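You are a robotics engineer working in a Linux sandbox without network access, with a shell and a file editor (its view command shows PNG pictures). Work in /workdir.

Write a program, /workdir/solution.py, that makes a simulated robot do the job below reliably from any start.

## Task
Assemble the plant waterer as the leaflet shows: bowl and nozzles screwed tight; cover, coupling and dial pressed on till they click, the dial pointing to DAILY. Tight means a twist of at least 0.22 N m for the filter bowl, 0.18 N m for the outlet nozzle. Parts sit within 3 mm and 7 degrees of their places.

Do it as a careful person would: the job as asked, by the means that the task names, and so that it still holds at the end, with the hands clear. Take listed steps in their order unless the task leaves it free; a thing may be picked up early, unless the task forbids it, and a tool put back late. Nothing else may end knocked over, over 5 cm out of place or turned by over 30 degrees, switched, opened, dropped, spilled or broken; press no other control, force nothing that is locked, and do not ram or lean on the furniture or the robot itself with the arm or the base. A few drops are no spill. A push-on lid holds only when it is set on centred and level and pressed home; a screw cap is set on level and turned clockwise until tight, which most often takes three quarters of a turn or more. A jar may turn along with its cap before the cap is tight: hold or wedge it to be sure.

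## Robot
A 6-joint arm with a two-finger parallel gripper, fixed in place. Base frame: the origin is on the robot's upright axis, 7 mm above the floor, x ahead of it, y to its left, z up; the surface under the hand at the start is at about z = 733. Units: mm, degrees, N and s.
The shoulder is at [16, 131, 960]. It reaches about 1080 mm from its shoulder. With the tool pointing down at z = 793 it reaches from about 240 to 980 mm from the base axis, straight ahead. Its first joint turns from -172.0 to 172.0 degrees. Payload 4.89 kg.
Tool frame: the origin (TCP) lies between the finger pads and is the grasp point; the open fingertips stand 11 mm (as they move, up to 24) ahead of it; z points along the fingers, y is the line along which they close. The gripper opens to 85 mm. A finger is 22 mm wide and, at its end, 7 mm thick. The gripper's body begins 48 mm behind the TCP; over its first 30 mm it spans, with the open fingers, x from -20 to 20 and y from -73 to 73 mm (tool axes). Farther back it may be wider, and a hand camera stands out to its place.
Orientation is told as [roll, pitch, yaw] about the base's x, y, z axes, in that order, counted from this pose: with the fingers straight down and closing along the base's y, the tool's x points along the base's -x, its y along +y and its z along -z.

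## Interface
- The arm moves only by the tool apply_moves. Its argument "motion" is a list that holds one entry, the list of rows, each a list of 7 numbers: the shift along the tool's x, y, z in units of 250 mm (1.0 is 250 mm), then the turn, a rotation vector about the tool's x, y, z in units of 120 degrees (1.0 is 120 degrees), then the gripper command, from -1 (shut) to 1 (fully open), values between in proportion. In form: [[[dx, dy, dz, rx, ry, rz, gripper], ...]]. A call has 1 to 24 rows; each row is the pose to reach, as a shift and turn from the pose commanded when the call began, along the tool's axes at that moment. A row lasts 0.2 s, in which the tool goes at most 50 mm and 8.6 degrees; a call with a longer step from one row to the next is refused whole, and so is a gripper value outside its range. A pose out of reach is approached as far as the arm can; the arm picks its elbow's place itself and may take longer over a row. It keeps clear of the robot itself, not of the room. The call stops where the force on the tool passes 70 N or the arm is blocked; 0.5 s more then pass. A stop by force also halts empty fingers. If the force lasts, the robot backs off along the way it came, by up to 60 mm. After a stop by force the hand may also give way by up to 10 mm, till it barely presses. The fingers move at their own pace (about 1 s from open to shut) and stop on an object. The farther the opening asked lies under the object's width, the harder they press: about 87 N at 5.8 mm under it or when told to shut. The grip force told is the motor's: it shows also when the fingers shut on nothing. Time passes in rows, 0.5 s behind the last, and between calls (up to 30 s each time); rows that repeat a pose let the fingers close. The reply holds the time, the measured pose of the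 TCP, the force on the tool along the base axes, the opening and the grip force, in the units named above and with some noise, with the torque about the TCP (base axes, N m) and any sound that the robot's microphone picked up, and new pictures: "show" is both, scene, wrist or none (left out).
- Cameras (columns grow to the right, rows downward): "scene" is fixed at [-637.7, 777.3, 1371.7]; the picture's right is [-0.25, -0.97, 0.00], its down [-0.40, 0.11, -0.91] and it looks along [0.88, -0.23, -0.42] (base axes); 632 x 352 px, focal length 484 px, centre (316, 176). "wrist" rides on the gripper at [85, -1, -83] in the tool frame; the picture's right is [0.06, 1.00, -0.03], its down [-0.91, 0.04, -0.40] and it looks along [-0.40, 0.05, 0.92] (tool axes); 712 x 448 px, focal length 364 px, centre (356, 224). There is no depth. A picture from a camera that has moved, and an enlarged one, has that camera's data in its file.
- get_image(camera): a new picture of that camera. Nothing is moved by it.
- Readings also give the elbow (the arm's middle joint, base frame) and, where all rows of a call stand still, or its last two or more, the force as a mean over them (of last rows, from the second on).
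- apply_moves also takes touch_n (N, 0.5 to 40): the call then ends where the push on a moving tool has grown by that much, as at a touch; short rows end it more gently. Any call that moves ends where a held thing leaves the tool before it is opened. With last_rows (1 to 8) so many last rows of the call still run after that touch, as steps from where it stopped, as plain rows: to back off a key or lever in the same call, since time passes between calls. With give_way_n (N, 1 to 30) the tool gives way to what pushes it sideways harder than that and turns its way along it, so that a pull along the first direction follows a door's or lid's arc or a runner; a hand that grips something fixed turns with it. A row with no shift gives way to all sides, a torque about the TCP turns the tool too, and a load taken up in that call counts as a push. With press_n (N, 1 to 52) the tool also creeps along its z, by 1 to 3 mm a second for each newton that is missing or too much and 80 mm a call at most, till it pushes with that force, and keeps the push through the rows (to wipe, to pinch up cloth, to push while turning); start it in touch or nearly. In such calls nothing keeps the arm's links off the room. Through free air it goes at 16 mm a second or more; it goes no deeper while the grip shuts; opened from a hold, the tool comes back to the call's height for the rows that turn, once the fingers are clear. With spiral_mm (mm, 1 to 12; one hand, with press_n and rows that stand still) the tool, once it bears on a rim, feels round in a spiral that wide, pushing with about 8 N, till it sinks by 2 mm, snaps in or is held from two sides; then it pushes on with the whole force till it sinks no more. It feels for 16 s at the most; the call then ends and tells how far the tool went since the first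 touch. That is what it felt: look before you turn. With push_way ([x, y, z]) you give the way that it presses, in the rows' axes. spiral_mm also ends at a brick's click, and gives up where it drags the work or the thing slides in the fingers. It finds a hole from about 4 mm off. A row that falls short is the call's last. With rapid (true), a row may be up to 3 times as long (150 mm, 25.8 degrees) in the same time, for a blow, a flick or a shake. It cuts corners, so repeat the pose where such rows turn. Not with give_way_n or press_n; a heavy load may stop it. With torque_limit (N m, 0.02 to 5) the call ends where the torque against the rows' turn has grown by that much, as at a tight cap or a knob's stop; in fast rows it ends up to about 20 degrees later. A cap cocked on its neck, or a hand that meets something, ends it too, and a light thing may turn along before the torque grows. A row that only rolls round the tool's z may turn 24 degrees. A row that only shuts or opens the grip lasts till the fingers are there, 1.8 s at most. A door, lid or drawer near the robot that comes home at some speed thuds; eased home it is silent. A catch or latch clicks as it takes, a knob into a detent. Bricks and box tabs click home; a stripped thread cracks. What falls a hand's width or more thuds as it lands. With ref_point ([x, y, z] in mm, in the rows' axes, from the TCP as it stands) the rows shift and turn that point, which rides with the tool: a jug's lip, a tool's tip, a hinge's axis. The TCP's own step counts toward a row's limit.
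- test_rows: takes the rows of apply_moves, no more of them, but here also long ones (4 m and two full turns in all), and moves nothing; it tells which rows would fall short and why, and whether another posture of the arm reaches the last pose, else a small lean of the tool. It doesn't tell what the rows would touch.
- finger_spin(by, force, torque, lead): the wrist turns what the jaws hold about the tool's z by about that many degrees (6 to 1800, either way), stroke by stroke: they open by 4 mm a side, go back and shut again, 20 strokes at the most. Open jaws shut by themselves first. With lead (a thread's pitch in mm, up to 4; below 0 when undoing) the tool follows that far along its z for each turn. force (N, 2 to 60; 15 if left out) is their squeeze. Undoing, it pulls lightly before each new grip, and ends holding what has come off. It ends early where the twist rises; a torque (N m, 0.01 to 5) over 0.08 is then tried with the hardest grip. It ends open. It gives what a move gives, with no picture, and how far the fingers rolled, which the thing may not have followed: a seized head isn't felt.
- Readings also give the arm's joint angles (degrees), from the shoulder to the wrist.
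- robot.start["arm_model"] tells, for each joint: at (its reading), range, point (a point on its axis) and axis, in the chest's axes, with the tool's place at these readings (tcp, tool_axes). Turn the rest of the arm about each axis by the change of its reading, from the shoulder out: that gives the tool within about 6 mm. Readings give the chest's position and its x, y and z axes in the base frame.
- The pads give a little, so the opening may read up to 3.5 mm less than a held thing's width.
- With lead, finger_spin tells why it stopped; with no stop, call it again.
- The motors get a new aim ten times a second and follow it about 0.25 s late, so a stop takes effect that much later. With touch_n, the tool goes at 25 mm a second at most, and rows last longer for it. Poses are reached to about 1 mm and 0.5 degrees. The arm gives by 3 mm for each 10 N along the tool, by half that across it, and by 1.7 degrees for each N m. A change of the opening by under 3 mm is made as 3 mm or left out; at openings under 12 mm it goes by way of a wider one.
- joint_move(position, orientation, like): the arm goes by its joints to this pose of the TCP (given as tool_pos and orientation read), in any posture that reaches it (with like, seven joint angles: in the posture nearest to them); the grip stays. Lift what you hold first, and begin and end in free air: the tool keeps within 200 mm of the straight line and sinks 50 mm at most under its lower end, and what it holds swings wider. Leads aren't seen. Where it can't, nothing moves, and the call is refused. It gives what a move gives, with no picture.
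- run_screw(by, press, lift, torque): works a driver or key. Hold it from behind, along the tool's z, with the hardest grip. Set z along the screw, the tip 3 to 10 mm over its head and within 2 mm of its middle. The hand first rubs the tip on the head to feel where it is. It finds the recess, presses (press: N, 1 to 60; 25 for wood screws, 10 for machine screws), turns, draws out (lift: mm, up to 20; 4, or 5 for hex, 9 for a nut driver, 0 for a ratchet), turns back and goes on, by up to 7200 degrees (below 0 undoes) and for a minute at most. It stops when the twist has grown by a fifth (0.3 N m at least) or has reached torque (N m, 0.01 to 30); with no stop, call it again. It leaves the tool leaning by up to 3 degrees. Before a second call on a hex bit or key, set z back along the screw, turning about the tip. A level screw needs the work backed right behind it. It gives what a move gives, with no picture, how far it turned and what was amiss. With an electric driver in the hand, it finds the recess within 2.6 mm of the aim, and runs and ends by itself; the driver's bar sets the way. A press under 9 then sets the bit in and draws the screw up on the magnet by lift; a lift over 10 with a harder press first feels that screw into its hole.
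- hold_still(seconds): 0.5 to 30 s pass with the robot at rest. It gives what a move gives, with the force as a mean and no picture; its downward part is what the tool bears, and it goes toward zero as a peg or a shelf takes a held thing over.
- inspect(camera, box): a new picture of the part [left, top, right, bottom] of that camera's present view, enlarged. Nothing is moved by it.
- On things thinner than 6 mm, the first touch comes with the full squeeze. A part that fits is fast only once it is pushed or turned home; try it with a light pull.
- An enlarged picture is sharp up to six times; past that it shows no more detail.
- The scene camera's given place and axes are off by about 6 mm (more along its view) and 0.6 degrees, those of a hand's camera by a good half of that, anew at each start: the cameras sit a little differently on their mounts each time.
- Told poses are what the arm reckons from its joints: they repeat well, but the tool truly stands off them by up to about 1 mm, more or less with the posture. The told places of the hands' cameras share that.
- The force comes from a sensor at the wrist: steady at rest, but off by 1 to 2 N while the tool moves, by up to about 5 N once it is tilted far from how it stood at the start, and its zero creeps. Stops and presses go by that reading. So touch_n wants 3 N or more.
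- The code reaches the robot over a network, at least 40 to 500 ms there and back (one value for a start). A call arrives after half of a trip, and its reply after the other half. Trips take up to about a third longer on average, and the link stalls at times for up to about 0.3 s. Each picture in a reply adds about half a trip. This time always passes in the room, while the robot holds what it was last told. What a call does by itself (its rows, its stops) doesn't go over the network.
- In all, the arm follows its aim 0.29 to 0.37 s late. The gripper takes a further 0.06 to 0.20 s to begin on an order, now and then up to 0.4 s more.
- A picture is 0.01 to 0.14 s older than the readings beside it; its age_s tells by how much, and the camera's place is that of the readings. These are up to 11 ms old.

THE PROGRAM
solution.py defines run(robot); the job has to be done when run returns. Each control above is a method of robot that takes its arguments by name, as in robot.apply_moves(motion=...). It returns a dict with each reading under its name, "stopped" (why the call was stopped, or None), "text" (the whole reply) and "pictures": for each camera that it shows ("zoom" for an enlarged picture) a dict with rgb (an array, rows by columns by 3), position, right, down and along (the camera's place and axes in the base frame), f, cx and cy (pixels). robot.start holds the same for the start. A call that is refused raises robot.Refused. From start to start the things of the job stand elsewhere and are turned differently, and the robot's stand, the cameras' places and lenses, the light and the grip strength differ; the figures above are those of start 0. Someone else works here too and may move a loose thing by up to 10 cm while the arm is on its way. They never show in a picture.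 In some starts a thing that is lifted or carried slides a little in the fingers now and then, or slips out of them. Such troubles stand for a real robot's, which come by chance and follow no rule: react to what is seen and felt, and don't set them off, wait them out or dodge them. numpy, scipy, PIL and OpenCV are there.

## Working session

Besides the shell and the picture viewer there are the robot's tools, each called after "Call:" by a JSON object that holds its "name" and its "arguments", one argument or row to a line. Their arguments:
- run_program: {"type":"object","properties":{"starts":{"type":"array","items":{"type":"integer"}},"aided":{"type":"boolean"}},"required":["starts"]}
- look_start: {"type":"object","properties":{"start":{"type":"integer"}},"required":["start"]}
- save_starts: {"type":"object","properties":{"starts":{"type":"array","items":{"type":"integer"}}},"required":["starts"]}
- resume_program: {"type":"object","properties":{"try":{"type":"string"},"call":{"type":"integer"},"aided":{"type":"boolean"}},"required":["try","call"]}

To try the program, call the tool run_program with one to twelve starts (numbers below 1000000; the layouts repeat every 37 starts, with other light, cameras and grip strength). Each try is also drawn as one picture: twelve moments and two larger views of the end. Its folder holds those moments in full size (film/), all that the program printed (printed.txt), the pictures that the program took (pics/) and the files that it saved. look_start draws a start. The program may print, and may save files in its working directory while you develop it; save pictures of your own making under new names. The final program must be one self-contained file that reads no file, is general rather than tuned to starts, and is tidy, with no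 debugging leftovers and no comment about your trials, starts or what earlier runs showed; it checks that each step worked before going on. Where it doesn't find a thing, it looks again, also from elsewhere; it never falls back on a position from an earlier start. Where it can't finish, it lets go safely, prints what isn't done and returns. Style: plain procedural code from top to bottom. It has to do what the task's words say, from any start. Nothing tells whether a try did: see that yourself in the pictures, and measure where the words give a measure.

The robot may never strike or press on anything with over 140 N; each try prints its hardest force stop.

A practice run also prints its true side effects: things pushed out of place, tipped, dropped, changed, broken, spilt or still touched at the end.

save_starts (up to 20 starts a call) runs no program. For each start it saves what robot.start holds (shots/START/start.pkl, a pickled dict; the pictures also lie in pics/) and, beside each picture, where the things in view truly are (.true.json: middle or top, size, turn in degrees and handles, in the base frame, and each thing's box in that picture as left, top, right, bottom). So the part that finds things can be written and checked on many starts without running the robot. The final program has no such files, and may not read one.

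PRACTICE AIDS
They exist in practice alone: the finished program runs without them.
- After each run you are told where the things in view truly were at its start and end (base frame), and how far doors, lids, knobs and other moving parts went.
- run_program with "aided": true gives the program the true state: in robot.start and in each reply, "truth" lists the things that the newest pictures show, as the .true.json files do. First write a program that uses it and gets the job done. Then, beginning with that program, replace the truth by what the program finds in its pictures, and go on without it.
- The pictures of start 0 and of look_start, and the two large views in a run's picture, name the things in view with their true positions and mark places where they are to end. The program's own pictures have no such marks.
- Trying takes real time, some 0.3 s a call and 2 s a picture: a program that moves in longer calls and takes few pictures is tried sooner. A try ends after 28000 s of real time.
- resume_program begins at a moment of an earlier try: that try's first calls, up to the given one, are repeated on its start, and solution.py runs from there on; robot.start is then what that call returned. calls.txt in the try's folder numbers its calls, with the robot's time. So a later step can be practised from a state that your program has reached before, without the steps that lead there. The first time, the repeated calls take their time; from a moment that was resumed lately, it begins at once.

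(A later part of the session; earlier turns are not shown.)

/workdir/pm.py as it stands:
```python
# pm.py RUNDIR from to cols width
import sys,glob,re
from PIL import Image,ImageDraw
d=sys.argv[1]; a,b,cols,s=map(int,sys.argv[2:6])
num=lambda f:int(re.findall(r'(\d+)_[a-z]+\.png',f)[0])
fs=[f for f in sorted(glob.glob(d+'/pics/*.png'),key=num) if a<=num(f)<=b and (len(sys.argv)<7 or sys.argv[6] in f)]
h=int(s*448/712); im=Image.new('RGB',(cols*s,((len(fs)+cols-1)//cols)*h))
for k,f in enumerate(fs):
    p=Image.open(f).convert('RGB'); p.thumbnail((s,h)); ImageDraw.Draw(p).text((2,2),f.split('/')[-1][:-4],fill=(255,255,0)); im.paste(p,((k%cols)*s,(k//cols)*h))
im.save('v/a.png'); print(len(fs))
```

```bash
cd /workdir && python pm.py runs/034_start31 60 440 6 250 zoom; cat src/i_handle.py
```

```text
38


# ---------------------------------------------------------------- taking and setting down

def settle(pos, rot, point, way=UP):
    """Brings a point that rides with the tool to where it is at a tool pose, but for its place along a direction.

    The joints stick on small corrections, so each one is made by stepping away and back.
    """
    aside = 2.5 * (way + level(heading(pos - arm.root) + 90))
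    for near_enough, gain in ((0.35, 1.0), (0.45, 0.7), (0.55, 0.6), (0.7, 0.6)):
        off = pos + rot @ point - arm.pos - arm.rot @ point
        off -= way * (way @ off)
        if np.linalg.norm(off) < near_enough:
            break
        send([(arm.pos + gain * off + share * aside, arm.rot) for share in (1, 1, 0.5, 0, 0)])
    off = pos + rot @ point - arm.pos - arm.rot @ point; world.settled=f's{np.linalg.norm(off-way*(way@off)):.1f}' #DEV


def feel_by(shift, force=4.0, step=1.2):
    """Moves slowly and tells whether something was touched on the way."""
    return bool(move(arm.pos + shift, step=step, touch_n=force)["stopped"])


def press_down(force, **options):
    send([(arm.pos, arm.rot)] * 8, press_n=force, push_way=(-arm.rot[2]).tolist(), **options)


def holding():
    """Whether the fingers have something between them. The seal is too soft to be felt by their force."""
    if arm.load and arm.load.name == "seal":
        return arm.load_width < np.inf
    return arm.load is not None and arm.grip > 6 and arm.width > 2.5


def held_part():
    return make_part(arm.load.name, arm.pos + arm.rot @ arm.load.pos, arm.rot @ arm.load.axes)


def take_as_load(part):
    arm.load = make_part(part.name, arm.rot.T @ (part.pos - arm.pos), arm.rot.T @ part.axes)


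def pose_for(place):
    """The tool pose at which the held part is at a place."""
    rot = place[1] @ arm.load.axes.T
    return place[0] - rot @ arm.load.pos, rot


def grip_firmly(width):
    """Closes firmly on a rigid part and tells whether the fingers have met it."""
    set_opening(width - 6)
    if 6 < arm.grip < 45:
        set_opening(0)
    return arm.grip > 6 and abs(arm.width - width) < 3


def grip_seal(width):
    """Squashes the seal till it pushes back and tells whether it does. Fingertips that drag add to the grip force."""
    for narrower in (2, 6, 10, 15):
        set_opening(width - narrower)
        if arm.grip > max(2.8, arm.force[2]):
            break
    return arm.grip > 2.8


def spin_on(**settings):
    """Turns the part between the fingers along its thread until something stops that, and tells what did."""
    for _ in range(4):
        reply = take_reading(arm.robot.finger_spin(**settings))
        log('  spin',arm.pos,repr(reply['stopped']),extra(reply)) #DEV
        if reply["stopped"]:
            return reply["stopped"]
    return ""


def seen_apart(part, other, view):
    """How far apart two poses of a part are. The distance along the line of sight is unsure and counts less."""
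    shift, ray = other.centre - part.centre, unit(part.centre - camera(view)[0])
    return np.linalg.norm(shift - 0.65 * ray * (ray @ shift))


def pick(part, grasp, threaded=False):
    """Takes a part and lifts it. The grasp counts as failed until the part has come along."""
    pos, rot = tool_pose(part.pos, part.axes, grasp)
    out = way_out(rot)
    set_opening(grasp.width + 2 * grasp.play)
    world.failed_grasps.append((part.centre, rot[:, 1]))
    travel(pos + 45 * out, rot)
    view = close_view(part)
    seen, share = fit_part(part, [view], (3, 3, 0.01, 0.01, 0.01, 3), (3, 2, 1, 0.6), obstacles(but=part))
    log('pick',grasp.info,'pre',seen.centre-part.centre,f'sh{share:.2f}') #DEV
    if share < 0.3 or seen_apart(part, seen, view) > 2.2:
        raise Setback(f"the {part.name} is not where it was")
    settle(pos, rot, UP * tip_length(grasp.width), out)
    depth = out @ (arm.pos - pos)
    if part.name == "seal":
        depth = max(depth, arm.pos[2] + arm.rot[2, 2] * tip_length(arm.width) - part.pos[2] + 2)
    if feel_by(-depth * out, step=2.5):
        log('  touched',arm.pos-pos) #DEV
        if (arm.pos - pos) @ out > 2:
            move(pos + 45 * out, step=10)
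            raise Setback(f"the fingers met something on their way to the {part.name}")
        move(arm.pos + out)
    err=arm.rot.T@(arm.pos-pos) #DEV
    centred = arm.rot.T @ (part.centre - arm.pos) * (1, 0, 1)
    arm.load = make_part(part.name, centred - grasp.rot[2] * part.kind.height * world.scale / 2, grasp.rot.T)
    arm.release = grasp.width + 2 * max(grasp.play, 4)
    if threaded:
        spin_on(by=-900, force=40, lead=-2)
        log('NOTE unscrew',arm.pos-pos,arm.width) #DEV
    gripped = grip_seal(grasp.width) if part.name == "seal" else grip_firmly(grasp.width)
    log('  grip',f'w{arm.width-grasp.width:.1f} f{arm.grip:.0f}','err',err,'F',arm.force,world.settled) #DEV
    arm.load_width = arm.width
    if not gripped:
        let_go()
        raise Setback(f"the fingers have missed the {part.name}")
    taken_at = arm.pos
    if move(arm.pos + 45 * out, step=8)["stopped"] or not holding():
        log('  lift',arm.pos-taken_at,arm.force,arm.width-grasp.width,arm.grip); take_view(held_part().centre,120) #DEV
        if holding():
            feel_by(taken_at - arm.pos)
        let_go()
        raise Setback(f"the {part.name} did not come along")
    world.failed_grasps.clear()
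    replace_loose(part)


def check_load():
    """Looks how the held part sits in the fingers, and allows for it if it has slid."""
    if not holding() or abs(arm.width - arm.load_width) > 3:
        raise Setback(f"the {arm.load.name} has slipped out of the fingers")
    part, others = held_part(), obstacles()
    views = [close_view(part)]

    def fit_from(x, z, tilt):
        guess = make_part(part.name, *nudged(part, np.array([x, 0, z, 0, tilt, 0]), arm.rot))
        return fit_part(guess, views, (3, 0.5, 3, 0.5, 8, 1), (3, 2, 1, 0.6, 0.4), others, arm.rot)

    if part.name != "seal":
        seen, share = fit_from(0, 0, 0)
        first=share #DEV
        if share < 0.65:
            other, better = best_of([fit_from(*at) for at in product((-5, 0, 5), range(-8, 21, 4), (-12, 0, 12))], 1)[0]
            if better > share + 0.12:
                seen, share = other, better
        slid = seen_apart(part, seen, views[0]) > 1.1
        tipped = angle_between(seen.axes[:, 2], part.axes[:, 2]) > 3
        log('  load',arm.rot.T@(seen.centre-part.centre),arm.rot.T@turn_vector(seen.axes@part.axes.T),f'sh{first:.2f}/{share:.2f} f{arm.grip:.0f}','SLID'*int(slid),'TIPPED'*int(tipped)) #DEV
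        if share > 0.55 and (slid or tipped):
            part = seen
    take_as_load(with_arrow(part, views))


def let_go():
    set_opening(max(arm.release, arm.width + 3.5))
    arm.load = None
    move(arm.pos + 45 * way_out(arm.rot), step=8)


def set_down(place):
    """Sets the held part on the table and gives it back as a loose one."""
    pos, rot = pose_for(place)
    travel(pos + 30 * UP, rot)
    check_load()
    pos, rot = pose_for(place)
    if not move(pos + 5 * UP, rot, step=3, touch_n=4)["stopped"]:
        feel_by(-10 * UP, 3.5, 0.8)
    log('  down',arm.pos-pos) #DEV
    part = held_part()
    let_go()
    return replace_loose(None, part)


def free_spots(part):
    """A few spots before the body that have room around them and keep off the table's edge, the best one first."""
    solids = obstacles(but=part)
    spots = placed(ball_grid(range(-280, 400, 30), range(-250, -130, 25), (5,)), world.origin, world.axes)[:, :3]
    room = np.min([distance_to(solid, spots) for solid in solids], axis=0)
    cramped = np.maximum(600 - np.linalg.norm((spots - arm.root)[:, :2], axis=1), 0)
    near_edge = (world.origin - spots) @ world.axes[:, 1]
    cost = 0.1 * np.linalg.norm(spots - part.centre, axis=1) - np.minimum(room, 110) + 0.3 * (cramped + near_edge)
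    best = []
    for _ in range(3):
        best.append(at_height(spots[cost.argmin()], world.table))
        cost[np.linalg.norm(spots - best[-1], axis=1) < 160] = np.inf
    return best


def empty_hand():
    """Puts down what the fingers still hold: on a free spot or, failing that, on what is under it."""
    if holding():
        part = levelled(held_part())
        spot = free_spots(part)[0]
        places = [resting(part.name, spot, turn(UP, yaw) @ part.axes) for yaw in range(0, 360, 30)]
        try:
            set_down(min(((place.pos, place.axes) for place in places),
                         key=lambda place: tightness(pose_for(place), arm.width, obstacles(), 4)))
        except Setback:
            if holding():
                feel_by(at_height(arm.pos, world.table) - arm.pos, step=3)
                let_go()
    arm.load = None
```

View /workdir/v/a.png

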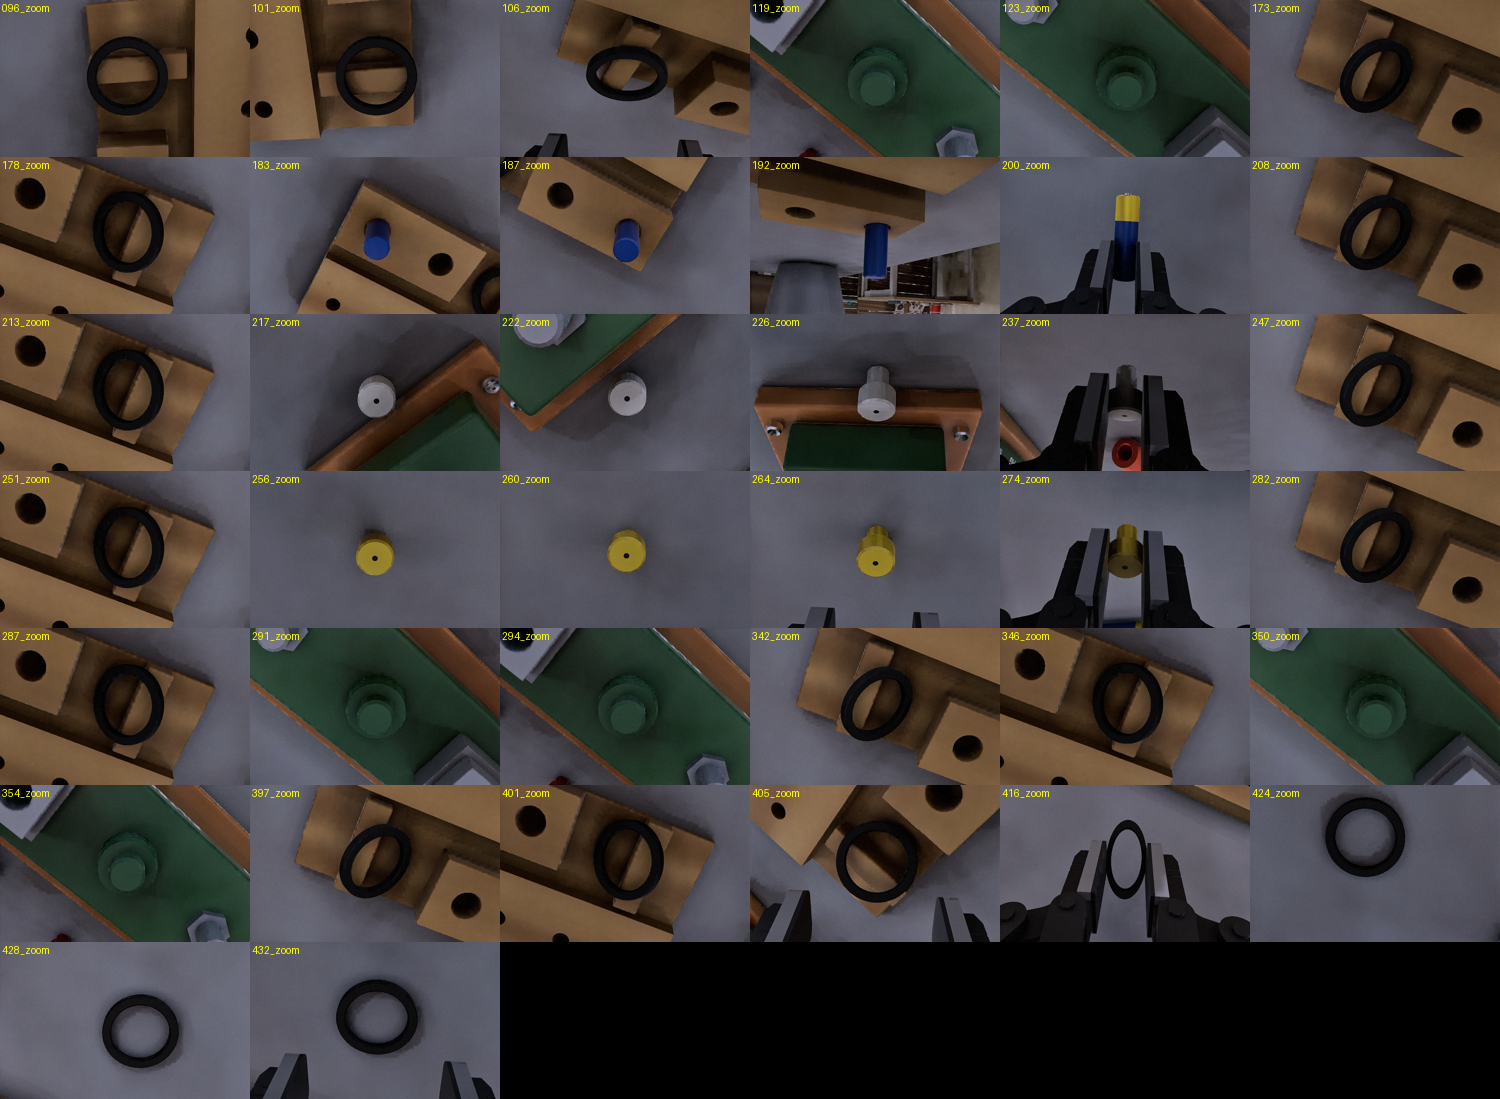

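```bash
cd /workdir && cat src/j_fit.py src/h_grasp.py src/g_examine.py; python pm.py runs/034_start35 580 745 6 250 zoom; cp v/a.png v/c1.png;  python pm.py runs/033_start28 512 527 4 370; cp v/a.png v/c2.png
```

```text
# ---------------------------------------------------------------- fetching a part

def from_above(part, upright, lean, free):
    """The grasps that lean no more than this and leave so much of a standing part's lower end free.

    Where the seal overhangs what it lies on, it would duck under fingers that don't reach past it.
    """
    grasps, height = grasps_of(part.name), part.kind.height * world.scale
    if part.name == "seal":
        rim = circle(part.pos, part.kind.radius * world.scale, 24, part.axes)[:, :3]
        if np.mean(rim[:, 2] - top_under(rim, obstacles(but=part)) > 6) > 0.4:
            grasps = [grasp for grasp in grasps if grasp.lowest + grasp.highest < -5]
    if upright:
        return [grasp for grasp in grasps if grasp.lean <= lean and grasp.lowest > free]
    return [grasp for grasp in grasps if 180 - grasp.lean <= lean and height - grasp.highest > free]


def final_grasp(part, step):
    lean = {"set": 60, "lay": 30}.get(step.joint, 0)
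    grasps = from_above(part, step.axes[2, 2] > 0, lean, part.kind.free * world.scale)
    for early in sorted({step.early * (step.joint == "lay"), step.early}):
        pos = step.pos + early * UP
        plan = best_grasp(part, grasps, turned_places(part.name, pos, step.axes)[:1 if part.name == "dial" else None])
        if plan:
            return plan
    return None


def standing_grasp(part, spot):
    return best_grasp(part, from_above(part, True, 60, 0.5), turned_places(part.name, spot, world.axes, 30))


def laying_grasp(part, spot, top_first):
    """A grasp to lay a part on a spot, if it can be done with its top or its foot toward the robot.

    If the hand can't lean enough, the part is set down aslant, so that it tips over.
    """
    upward = round(part.axes[2, 2])
    ways = [(0, 0)] + [(25 * upward, 0), (40 * upward, 0), (35 * upward, 10)] * abs(upward)
    if part.name == "seal":
        ways = [(65, 4), (35, 4)]
    for (slant, lift), yaw in product(ways, (180, 90, 0) if top_first else (0, 90, 180)):
        axes = pointing(slanted(heading(spot - arm.root) + yaw, 90 + slant))
        places = [resting(part.name, *place) for place in turned_places(part.name, spot + lift * UP, axes, 90)]
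        plan = best_grasp(part, grasps_of(part.name) + makeshift_grasps(part.name),
                          [(place.pos, place.axes) for place in places])
        if plan:
            return plan
    return None


def moving_grasp(part, spots, upright):
    """A grasp to stand a part on one of the spots or, if it can't be stood in one go, to lay it there."""
    if best_grasp(part, grasps_of(part.name) + makeshift_grasps(part.name), None):
        plans = chain((standing_grasp(part, spot) for spot in spots if upright),
                      (laying_grasp(part, spot, upright) for spot in spots))
        return next(filter(None, plans), None)
    return None


def make_room_round(part):
    """Moves the nearest neighbour that can be taken out of the way."""
    for other in sorted(world.loose, key=lambda other: np.linalg.norm(other.centre - part.centre)):
        if other is not part and other.name != "rack" and np.linalg.norm(other.centre - part.centre) < 170:
            other = examine(other)
            spots = [spot for spot in free_spots(other) if np.linalg.norm(spot - part.centre) > 180]
            plan = moving_grasp(other, spots, True)
            if plan:
                pick(other, plan[0])
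                set_down(plan[1])
                return
    world.failed_grasps.clear()
    raise Setback(f"the fingers can't get at the {part.name}")


def fetch(step):
    """Takes a part for a step, held so that it can be fitted, and gives the axes that it will have there."""
    parts = [part for part in world.loose if part.name == step.name]
    if not parts:
        raise Setback(f"the {step.name} is not to be seen")
    part = max(parts, key=lambda part: 200 * part.axes[:, 2] @ step.axes[:, 2]
               + gap_between(np.array([[*part.centre, 0]]), obstacles(but=part), 90)
               + 500 * (np.linalg.norm(part.centre - step.pos) < 50))
    used = []
    for _ in range(6):
        part = examine(part)
        plan = final_grasp(part, step)
        if plan:
            pick(part, plan[0])
            return plan[1][1]
        spots = sorted(free_spots(part), key=lambda spot: sum(np.linalg.norm(spot - old) < 80 for old in used[1:]))
        plan = moving_grasp(part, spots, step.axes[2, 2] > 0)
        if plan:
            pick(part, plan[0])
            part = set_down(plan[1])
            used.append(part.centre)
        else:
            make_room_round(part)
    raise Setback(f"the {step.name} could not be turned the right way up")


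# ---------------------------------------------------------------- choosing a grasp

@cache
def grasps_of(name):
    """Ways to hold a kind of part, with the fingers closing along its y: tool poses in its frame.

    lean is the angle between the hand and the part's top, hold the length along which the pads touch it.
    """
    kind, grasps = KINDS[name], []
    low, high = np.array(kind.grip) * world.scale
    spine = np.linspace(low, high, 120)[:, None] * UP
    across = [(0, SQUASHED_SEAL if name == "seal" else kind.radius)] + [(90, xs[1]) for xs, _, _ in kind.boxes]
    for (yaw, half), lean, flip in product(across, (*range(0, 61, 10), 45, *range(75, 181, 15)), (0, 180)):
        width = 2 * half * world.scale
        rot = turn(UP, yaw) @ turn((0, 1, 0), lean) @ FINGERS_DOWN @ turn(UP, flip)
        if lean % 180:
            tips = [z * UP + depth * rot[:, 2] for z in np.linspace(low - 2, high + 2, 5 + int(high - low) // 7)
                    for depth in (-3, -1, 1, 3, 5, 8, 13)]
        else:
            tips = np.linspace(low, high, 13 + int(high - low) // 2)[:, None] * UP
        for tip in tips:
            x, _, z = ((spine - tip) @ rot).T
            touching = (np.abs(x) < 11) & (z < 0) & (z > -33)
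            hold = min(np.mean(touching) * (high - low), 3.5 * np.max(-z * touching), 24)
            ends = tip[2] + np.array([11, -11]) * rot[2, 0]
            deepest = np.min((np.array([0, kind.height * world.scale]) - tip[2]) * rot[2, 2])
            if hold > min(5, 0.55 * (high - low), 0.6 * high) and deepest > -52:
                grasps.append(SimpleNamespace(pos=tip - tip_length(width) * rot[:, 2], rot=rot, width=width,
                                              lean=lean, hold=hold, lowest=ends.min(), highest=ends.max()))
    return grasps


@cache
def makeshift_grasps(name):
    """More ways to get a round part out of a tight spot: by its two ends, and a dripper by its stem."""
    kind, holds = KINDS[name], []
    for depth, flip in product((-1, 1, 3, 6) * (not kind.boxes), (0, 180)):
        rot = turn((1, 0, 0), 90) @ turn(UP, flip)
        holds += [(kind.height / 2, x, depth, rot, kind.height) for x in (0, -5, 5, -8, 8)]
        if "dripper" in name and depth > 0:
            holds.append((-0.5, 0, depth, turn((0, 1, 0), 90) @ turn(UP, flip), 2 * kind.outline[0, 0]))
    return [SimpleNamespace(pos=z * world.scale * UP + rot @ (x, 0, depth - tip_length(width * world.scale)), rot=rot,
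                            width=width * world.scale, lean=90, hold=4 + min(depth, 3) / 3 - abs(x) / 10)
            for z, x, depth, rot, width in holds]


def tool_pose(pos, axes, grasp):
    return pos + axes @ grasp.pos, axes @ grasp.rot


def way_out(rot):
    """The steepest direction along which the pads slide off a part."""
    return unit(UP - rot[2, 1] * rot[:, 1])


def tightness(pose, width, solids, play):
    """The cost of how near a tool pose comes to things; infinite where it touches or is out of reach."""
    pos, rot = pose
    over_table = np.min(hand_shape(round(width), play)[0][:, :3] @ rot[2]) + pos[2] - world.table
    if over_table < 1 or rot[2, 2] > -0.35 or abs(rot[2, 1]) > 0.6 or joints_for(pos + 45 * way_out(rot), rot) is None:
        return np.inf
    fingers, rest = room_at(pos, rot, width, solids, play=play)
    if fingers < 0.7 or rest < 4:
        return np.inf
    return 10 / min(fingers, 1.5 * over_table, 4) + 60 / min(rest, 15) - 6.5


def turned_places(name, pos, axes, square_step=180):
    """The poses that a part can as well have as this one."""
    step = square_step if KINDS[name].boxes else 15
    return [(pos, axes @ turn(UP, yaw)) for yaw in sorted(range(-180, 180, step), key=abs)]


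def best_grasp(part, grasps, places, limit=40.0):
    """The grasp that holds a part best with the most room, both where it is and at one of the places, if any.

    Gives the grasp and that place, or None. A way to close the fingers that has failed twice here is left out.
    """
    solids, over_table = obstacles(but=part), lowest_point(part) - world.table
    stands_at = part.pos - UP * over_table * (over_table < 2.5)
    steps = (0, 180) if part.kind.boxes else heading(part.axes[2]) + np.arange(0, 360, 10)
    give = round((part.kind.radius - SQUASHED_SEAL) * world.scale) if part.name == "seal" else 0
    failed = [closing for centre, closing in world.failed_grasps if np.linalg.norm(centre - part.centre) < 12]
    options = []
    for grasp, spin in product(grasps, [turn(UP, yaw) for yaw in steps]):
        rot = part.axes @ spin @ grasp.rot
        if rot[2, 2] < -0.35 and sum(abs(closing @ rot[:, 1]) > 0.85 for closing in failed) < 2:
            cost = 45 / grasp.hold + 3 * abs(rot[2, 1]) + 4 * (1 + rot[2, 2]) + 0.2 * rot[:, 0] @ unit(part.pos)
            options.append((cost + give * grasp.lean / 60, grasp, spin))
    best, at_places = None, {}
    for cost, grasp, spin in sorted(options, key=lambda option: option[0]):
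        if cost > limit:
            break
        turned = SimpleNamespace(pos=spin @ grasp.pos, rot=spin @ grasp.rot, width=grasp.width)
        pose = tool_pose(stands_at, part.axes, turned)
        narrow = tightness(pose, grasp.width, solids, give + 2)
        if cost + narrow > limit:
            continue
        if places is None:
            return turned, None
        here, turned.play = min((narrow + 2, give + 2), (tightness(pose, grasp.width, solids, give + 4), give + 4))
        alike = len(places) > 4
        key = (id(grasp), alike or id(spin))
        if key not in at_places:
            at_places[key] = (np.inf, 0)
            for index, place in enumerate(places):
                there = tightness(tool_pose(*place, grasp if alike else turned), grasp.width, solids, 4)
                at_places[key] = min(at_places[key], (there, index))
                if there < 0.01:
                    break
        there, index = at_places[key]
        if cost + here + there < limit:
            limit = cost + here + there - 0.01
            best = turned, (places[index][0], places[index][1] @ (spin.T if alike else np.eye(3)))
            turned.info=f'lean{grasp.lean} hold{grasp.hold:.0f} w{grasp.width:.0f} play{turned.play} c{cost:.1f}+{here:.1f}+{there:.1f} roll{np.degrees(pose[1][2,1]):.0f}' #DEV
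    return best


# ---------------------------------------------------------------- a close look at one part

def two_viewpoints(part):
    """Two free tool poses from which the camera sees a part from near by, along well separated rays.

    Of the cover they show, if they can, every face that may be its open one.
    """
    solids, outward, options = obstacles(), heading(part.centre - arm.root), []
    near = [solid for solid in obstacles(but=part) if 0 < distance_to(solid, part.centre) < 150]
    skin = np.vstack([corners(solid, -1) for solid in part.solids])
    for slant, yaw in product((19, 27, 36, 46, 56), range(0, 360, 30)):
        ray = slanted(outward + yaw, slant)
        hidden = np.mean(crossed(near, skin, part.centre - 200 * ray, -1))
        for distance, roll in product((200, 260), (yaw, 0, 90, -90)):
            pose = viewpoint(part.centre, ray, distance, outward + roll)
            if min(room_at(*pose, arm.width, solids)) > 18 and pose[0][2] > world.table + 70:
                lean = angle_between(pose[1][:, 2], -UP)
                options.append((lean + slant + 60 * hidden + distance / 4 + abs(wrapped(roll)) / 20, ray, pose))
                break
    faces = [face for face in (*part.axes.T[1:], *-part.axes.T[1:]) if face[2] > -0.7 and part.name == "cover"]
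    pairs = [(a[0] + b[0] + sum(150 * max(min(a[1] @ face, b[1] @ face), -0.42) for face in faces), a[2], b[2])
             for a, b in combinations(options, 2) if angle_between(a[1], b[1]) > 37]
    if not pairs:
        raise Setback(f"the {part.name} can't be seen from near by")
    return sorted(min(pairs, key=lambda pair: pair[0])[1:], key=lambda pose: -np.trace(pose[1].T @ arm.rot))


def close_view(part):
    return take_view(part.centre, 35 + np.hypot(2 * part.kind.radius, part.kind.height) + 20 * len(part.kind.boxes))


def with_arrow(part, views):
    """The part; if it is the dial, with its x along its white arrow."""
    if part.name != "dial":
        return part
    steps = np.linspace(-12, 12, 97)
    spots = ball_grid(steps, steps, (0,))[:, :3]
    spots = spots[np.linalg.norm(spots, axis=1) < 12]
    arrow = np.zeros(3)
    for view in views:
        pixels = project(view, 2 * part.centre - part.pos + world.scale * spots @ part.axes.T)
        red, _, blue = np.log(sample(view.image, pixels[None])[0] + 10).T
        orange, white = np.percentile(blue - red, (60, 95))
        weights = ramp((blue - red - orange) / (white - orange + 1e-6), 0.45, 0.65) + 1e-9
        long_way = np.linalg.eigh(np.cov(spots.T, aweights=weights))[1][:, -1]
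        arrow += long_way * np.sign(weights @ spots @ long_way)
    return make_part("dial", part.pos, part.axes @ turn(UP, heading(arrow)))


def rolled(part, degrees):
    """The part, turned about its own x through its centre."""
    return make_part(part.name, *nudged(part, np.array([0, 0, 0, degrees, 0, 0]), part.axes))


def mouth_darkness(part, views):
    """How much darker than its rim the mouth of the bowl or the cover looks; in between if it is out of sight."""
    view, facing = best_of([(view, unit(part.pos - camera(view)[0]) @ part.axes[:, 2]) for view in views], 1)[0]
    if facing < 0.12:
        return (0.19 if part.kind.boxes else 0.47) + 0.01 * round(part.axes[2, 2])
    rim = rectangle((-29, 29), (-17, 17), 0, 8) if part.kind.boxes else circle(np.zeros(3), 19)
    rings = [moved_edges(rim, part.pos, part.axes, size * world.scale)[:, :3] for size in (1, 0.5)]
    outer, inner = np.percentile(sample(view.image, project(view, rings)).mean(axis=2), 65, axis=1)
    return np.log((outer + 10) / (inner + 10))


def with_mouth(part, views):
    """The part; if it is the bowl or the cover, whose outlines hardly tell it, with its foot at its open face."""
    rolls = {"bowl": (0, 180), "cover": (0, 90, 180, 270)}.get(part.name, (0,))
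    if len(rolls)>1: log('  mouth',np.array([100*mouth_darkness(rolled(part,r),views) for r in rolls])) #DEV
    return max((rolled(part, roll) for roll in rolls), key=lambda part: mouth_darkness(part, views))


def levelled(part):
    """The part, turned about its centre till it stands or lies level."""
    upward = max((*part.axes.T, *-part.axes.T), key=lambda axis: axis[2])
    if not part.kind.boxes and abs(part.axes[2, 2]) < 0.71:
        upward = unit(UP - part.axes[2, 2] * part.axes[:, 2])
    return make_part(part.name, *nudged(part, np.array([0, 0, 0, *turn_vector(swing(upward, UP))])))


def measured(part, views, others):
    """A part's exact pose and the share of its outline that is seen. It is level unless the views tell otherwise."""
    tilted = fit_part(part, views, (3, 3, 2, 8, 8, 8), (3, 2, 1.2, 0.7), others)
    flat = best_of([fit_part(levelled(guess), views, (3, 3, 2, 0.01, 0.01, 8), (2, 1.2, 0.8, 0.5), others)
                    for guess in (tilted[0], part)], 1)[0]
    tilt = np.linalg.norm(turn_vector(levelled(tilted[0]).axes @ tilted[0].axes.T))
    part, share = tilted if tilt > 2.5 and tilted[1] > flat[1] + 0.05 else flat
    return with_arrow(part, views), share


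def replace_loose(old, new=None):
    world.loose = [part for part in world.loose if part is not old] + [new] * (new is not None)
    return new


def examine(part):
    """Measures a loose part from near by and checks that its neighbours are where they were."""
    wide, close = [], []
    for pose in two_viewpoints(part):
        travel(*pose)
        wide.append(take_view())
        close.append(close_view(part))
    others = [other for other in world.loose if other is not part]
    for other in others:
        around = [solid for solid in obstacles(but=other) if distance_to(solid, other.centre) < 90]
        if np.linalg.norm(other.centre - part.centre) < 150 and all(in_sight(view, other, around) for view in wide):
            m=best_shift(other, wide, around, 4)[1] #DEV
            if m<.45: log('  neighbour',other.name,round(m,2)) #DEV
            if best_shift(other, wide, around, 4)[1] < 0.2:
                raise Setback(f"the {other.name} is not where it was")
    found, match = match_near(part.name, part.centre, wide, supports(others),
                              [other for other in others + world.fitted if other.name != "rack"])
    if match < 0.2:
        raise Setback(f"the {part.name} is not where it was")
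    exact, share = measured(found, close, obstacles(but=part))
    turned = with_mouth(exact, close)
    if angle_between(turned.axes[:, 2], exact.axes[:, 2]) > 45:
        exact, share = measured(turned, close, obstacles(but=part))
    log('examine',part.name,f'm{match:.2f} sh{share:.2f}',exact.centre-part.centre,'z',round(min(corners(s)[:,2].min() for s in exact.solids)-world.table,1),'tilt',round(angle_between(exact.axes[:,2],UP))) #DEV
    if share < (0.35 if match > 0.33 else 0.65):
        raise Setback(f"the {part.name} could not be measured")
    return replace_loose(part, exact)
25
5
```

View /workdir/v/c1.png

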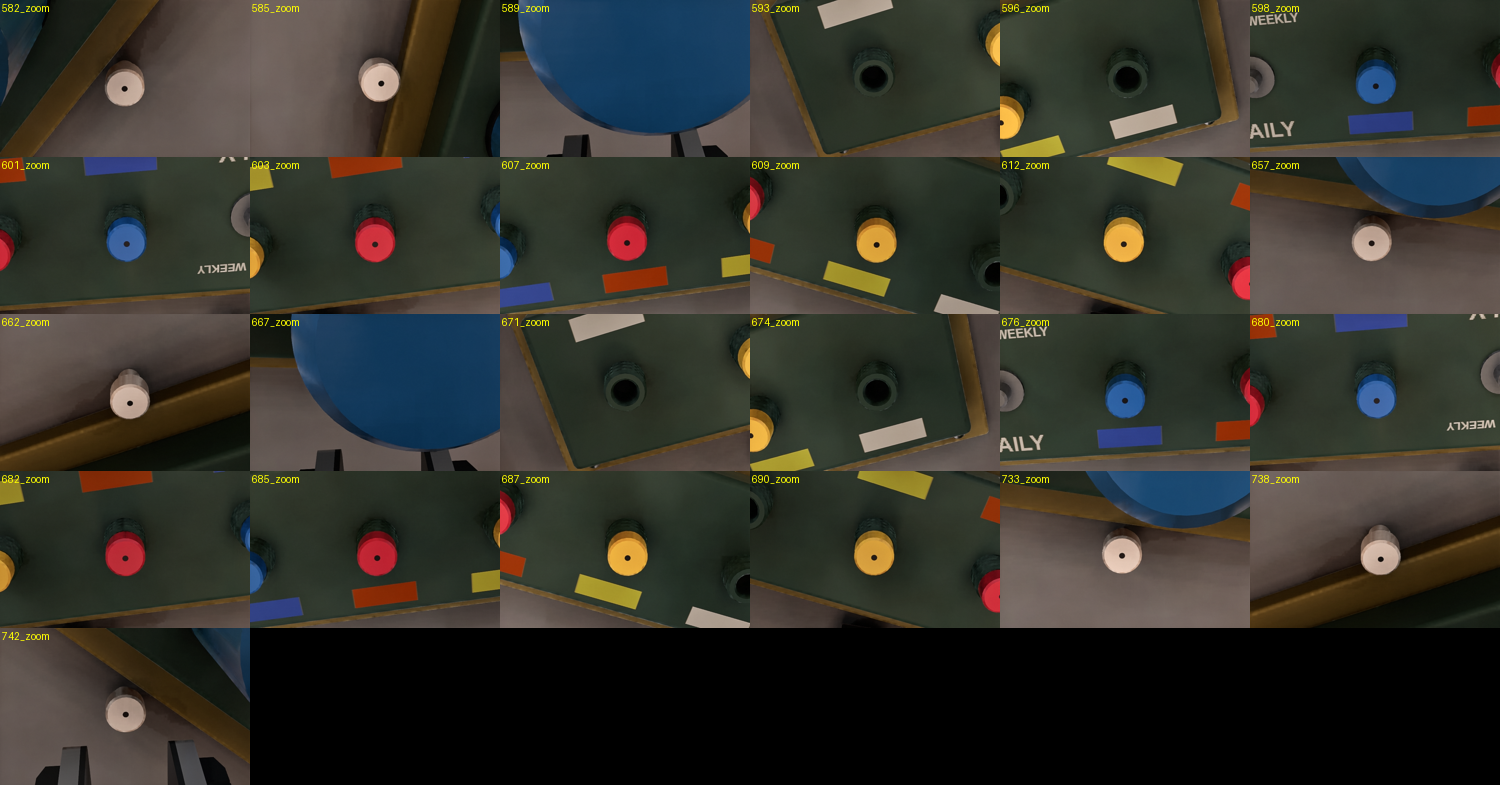

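View /workdir/v/c2.png

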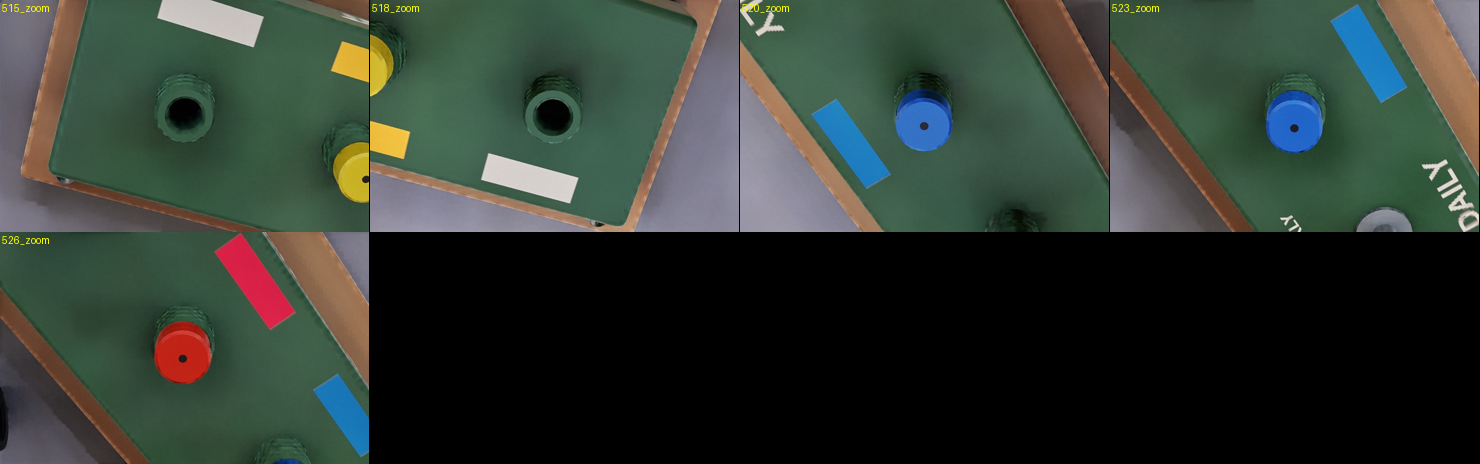

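```bash
cd /workdir && grep -n "def crossed" -A16 src/*.py | cut -d- -f3-; grep -n "def in_sight" -A10 src/*.py | cut -d- -f3-; grep -n "def fit_part" -A28 src/*.py | cut -d- -f3-; grep -n "def survey" -B75 -A40 src/f_find.py | cut -d- -f2-; python pm.py runs/033_start28 570 600 4 370
```

```text
src/c_space.py:49:def crossed(solids, starts, end, grow=0.0):
    """Which of the straight lines from starts to end pass through one of the solids, taken as boxes."""
    hit = np.zeros(len(starts), bool)
    for solid in solids:
        a = (starts - solid.centre) @ solid.axes
        way = (end - solid.centre) @ solid.axes - a + 1e-9
        low, high = (-solid.half - grow - a) / way, (solid.half + grow - a) / way
        hit |= np.maximum(np.minimum(low, high).max(axis=1), 0) < np.minimum(np.maximum(low, high).min(axis=1), 1)
    return hit


def tip_length(width):
    """How far the fingertips stand ahead of the TCP at this opening."""
    return float(np.sqrt(57.15 ** 2 - (width / 2 - 4.9) ** 2) - 32.3)


def ball_grid(xs, ys, zs, radius=0.0):
src/f_find.py:59:def in_sight(view, part, others):
    eye = camera(view)[0]
    size = max(part.kind.radius, part.kind.height / 2)
    depth = (part.centre - eye) @ view.told_axes[:, 2]
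    return (depth > 80 and in_picture(view, project(view, part.centre), 0.7 * size * view.focal / depth)
            and not crossed(view.fingers, part.centre[None], eye, 60 * size / depth)[0]
            and not crossed(others, part.centre[None] + 4 * UP, eye, -1)[0])


def likeness(view, part, others, shifts):
    """How well a part's colours fill its outline in a view, and not its surroundings, for each shift of it."""
src/e_parts.py:95:def fit_part(part, views, doubt, reaches, others, frame=np.eye(3)):
    """The part, moved so that its outline lies on the edges in the views, and the share of it that does."""
    near = [solid for solid in others if distance_to(solid, part.centre) < 90]

    def outline(numbers, view):
        pos, axes = nudged(part, numbers, frame)
        eye = camera(view)[0]
        edges, seen = part_edges(part.name, axes.T @ (eye - pos) / world.scale)
        edges = moved_edges(edges, pos, axes, world.scale)
        seen &= ~crossed(near, edges[:, :3], eye, -0.5) & ~crossed(view.fingers, edges[:, :3], eye, 0.7)
        return *edge_pixels(view, edges), seen, view.focal / max((part.centre - eye) @ view.told_axes[:, 2], 50)

    numbers, share = fit_edges(outline, np.zeros(6), doubt, views, reaches)
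    return make_part(part.name, *nudged(part, numbers, frame)), share
    return best_of([(part, match * (not overlaps(part, parts))) for part, match in tries], 1)[0]


def overlaps(part, others):
    return any(min(distance_to(solid, a.centre) for solid in b.solids) < 0.6 * min(a.kind.radius, 13)
               for other in others if {part.name, other.name} != {"seal", "screen"}
               for a, b in ((part, other), (other, part)))


def recognise(names, views):
    """The rack and as many of the named parts as the views show. Large things are looked for first."""
    grid, ground, racks, parts = table_grid(4), supports([]), [], []
    for name in sorted({"rack", *names}, key=lambda name: (-KINDS[name].radius * KINDS[name].height ** 0.8, name)):
        wanted, found = max(1, names.count(name)), []
        spots = [rack.pos + world.scale * rack.axes @ spot for rack in racks for spot in RACK_PLACES.get(name, ())]
        spots += [part.centre for part in world.loose if part.name == name]
        for spot in chain(spots, likely_spots(name, views, grid)):
            part, match = match_near(name, spot, views, ground, parts + world.fitted)
            if part: part.match=match #DEV
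            enough = 0.52 if top_under(spot[None], world.scenery)[0] > world.table else 0.27
            if match > enough and not overlaps(part, [other for other, better in found if better > match]):
                found = [one for one in found if not overlaps(part, one[:1])] + [(part, match)]
            if sum(match > 0.56 for _, match in found) >= wanted:
                break
        found = [part for part, _ in best_of(found, wanted)]
        if name == "rack":
            racks = [fit_part(rack, views, (4, 4, 0.1, 0.1, 0.1, 3), (6, 4, 2), ground)[0] for rack in found]
            ground = supports(racks)
            grid[..., 2] = top_under(grid, [solid for solid in ground if solid.colour])
        else:
            parts += found
    return racks + parts


def leaflet_block(xs, fronts):
    """The leaflet, which leans back from the longest straight stretch of the fronts, and which fronts are its own."""
    lines = [y + slope * xs for y in range(170, 400, 2) for slope in np.linspace(-0.25, 0.25, 51)]
    on_line = max((np.abs(fronts - ys) < 5 for ys in lines), key=np.sum)
    on_line &= np.abs(xs - np.median(xs[on_line])) < 290
    if on_line.sum() < 30:
        return [], np.zeros(len(xs), bool)
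    slope, y = np.polyfit(xs[on_line], fronts[on_line], 1)
    left, right = xs[on_line][[0, -1]]
    log('leaflet',on_line.sum(),round(left),round(right),round(y),round(slope,3)) #DEV
    axes = world.axes @ turn(UP, np.degrees(slope)) @ turn((1, 0, 0), -LEAFLET_LEAN)
    solid = block(world.origin + world.axes @ (0, y + 3, 0), axes, (left - 10, right + 10), (0, 200), (0, 380))
    return [solid], (xs > left) & (xs < right) & (fronts > y + slope * xs - 25)


def find_scenery(views):
    """Blocks for the walls and for what stands before the back one, from the first mark that no part explains."""
    grid = table_grid(5)
    known, rough = world.body + solids_of(world.loose + world.fitted), np.full(grid.shape[:2], 9.0)
    for view in views:
        contrast = cv2.morphologyEx(cv2.GaussianBlur(np.log(view.image + 10), (0, 0), 1.2), cv2.MORPH_GRADIENT,
                                    np.ones((9, 9))).max(axis=2)
        contrast[covered(view, view.fingers, 3) | covered(view, known, 8)] = 9
        pixels = project(view, grid)
        rough = np.where(in_picture(view, pixels), np.minimum(rough, sample(contrast, pixels)), rough)
    xs, ys = np.moveaxis((grid - world.origin) @ world.axes, 2, 0)[:2]
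    marks = (rough > 0.24) & (ys > 150) & (top_under(grid, known, 26) == world.table)
    marks &= (rough < 8) | (top_under(grid, known, 70) == world.table)
    _, labels, stats, _ = cv2.connectedComponentsWithStats(marks.astype(np.uint8))
    fronts = np.where(marks & (stats[labels, 4] > 30), ys, TABLE[1, 1] - 40).min(axis=0)
    leaflet, own = leaflet_block(xs[0], fronts)
    world.fronts=fronts #DEV
    fronts = grey_opening(np.where(own, TABLE[1, 1] - 40, fronts), 9) // 10 * 10
    cuts = [0, *np.flatnonzero(np.diff(fronts)) + 1, len(fronts)]
    boxes = [((xs[0, a] - 5, xs[0, b - 1] + 5), (fronts[a] + back, TABLE[1, 1]), (0, height))
             for a, b in zip(cuts, cuts[1:]) for back, height in ((0, 150), (90, 230), (150, 310))]
    boxes += [((TABLE[1, 0] - nearer, 900), (-900, 900), (low, 400)) for nearer, low in ((0, 0), (15, 170), (35, 230))]
    boxes += [((-900, 900), (TABLE[1, 1] - 20, 900), (0, 1500))]
    return leaflet + [block(world.origin, world.axes, *box) for box in boxes]


303:def survey_poses():
    """Tool poses from which the camera sees the whole table; they differ from survey to survey."""
    facing, solids, poses = heading(world.axes[:, 1]), obstacles(), []
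    offset = 40 * level(137 * world.surveys) * (world.surveys > 0)
    columns = (-390, -170, 60, 290, 500)
    for row, y in enumerate((190, -50, -290)):
        for x in columns[::(-1) ** row]:
            point = world.origin + world.axes @ (x, y, 0) + offset
            outward = heading(point - arm.root)
            rays = [slanted(facing, 18), *(slanted(outward, slant) for slant in (25, 32, 40, 8, 0, -10))]
            options = [viewpoint(point, ray, 410, facing) for ray in rays]
            poses += [pose for pose in options if min(room_at(*pose, 85, solids)) > 10][:1]
    return poses


318:def survey():
    """Looks the whole table over and finds the parts that are not fitted yet."""
    set_opening(85)
    poses, views = survey_poses(), []
    world.surveys += 1
    for pose in poses:
        if plan_way(*pose):
            travel(*pose)
            views.append(take_view())
    world.loose = recognise([step.name for step in steps_left()], views)
    world.scenery = find_scenery(views)
9
```

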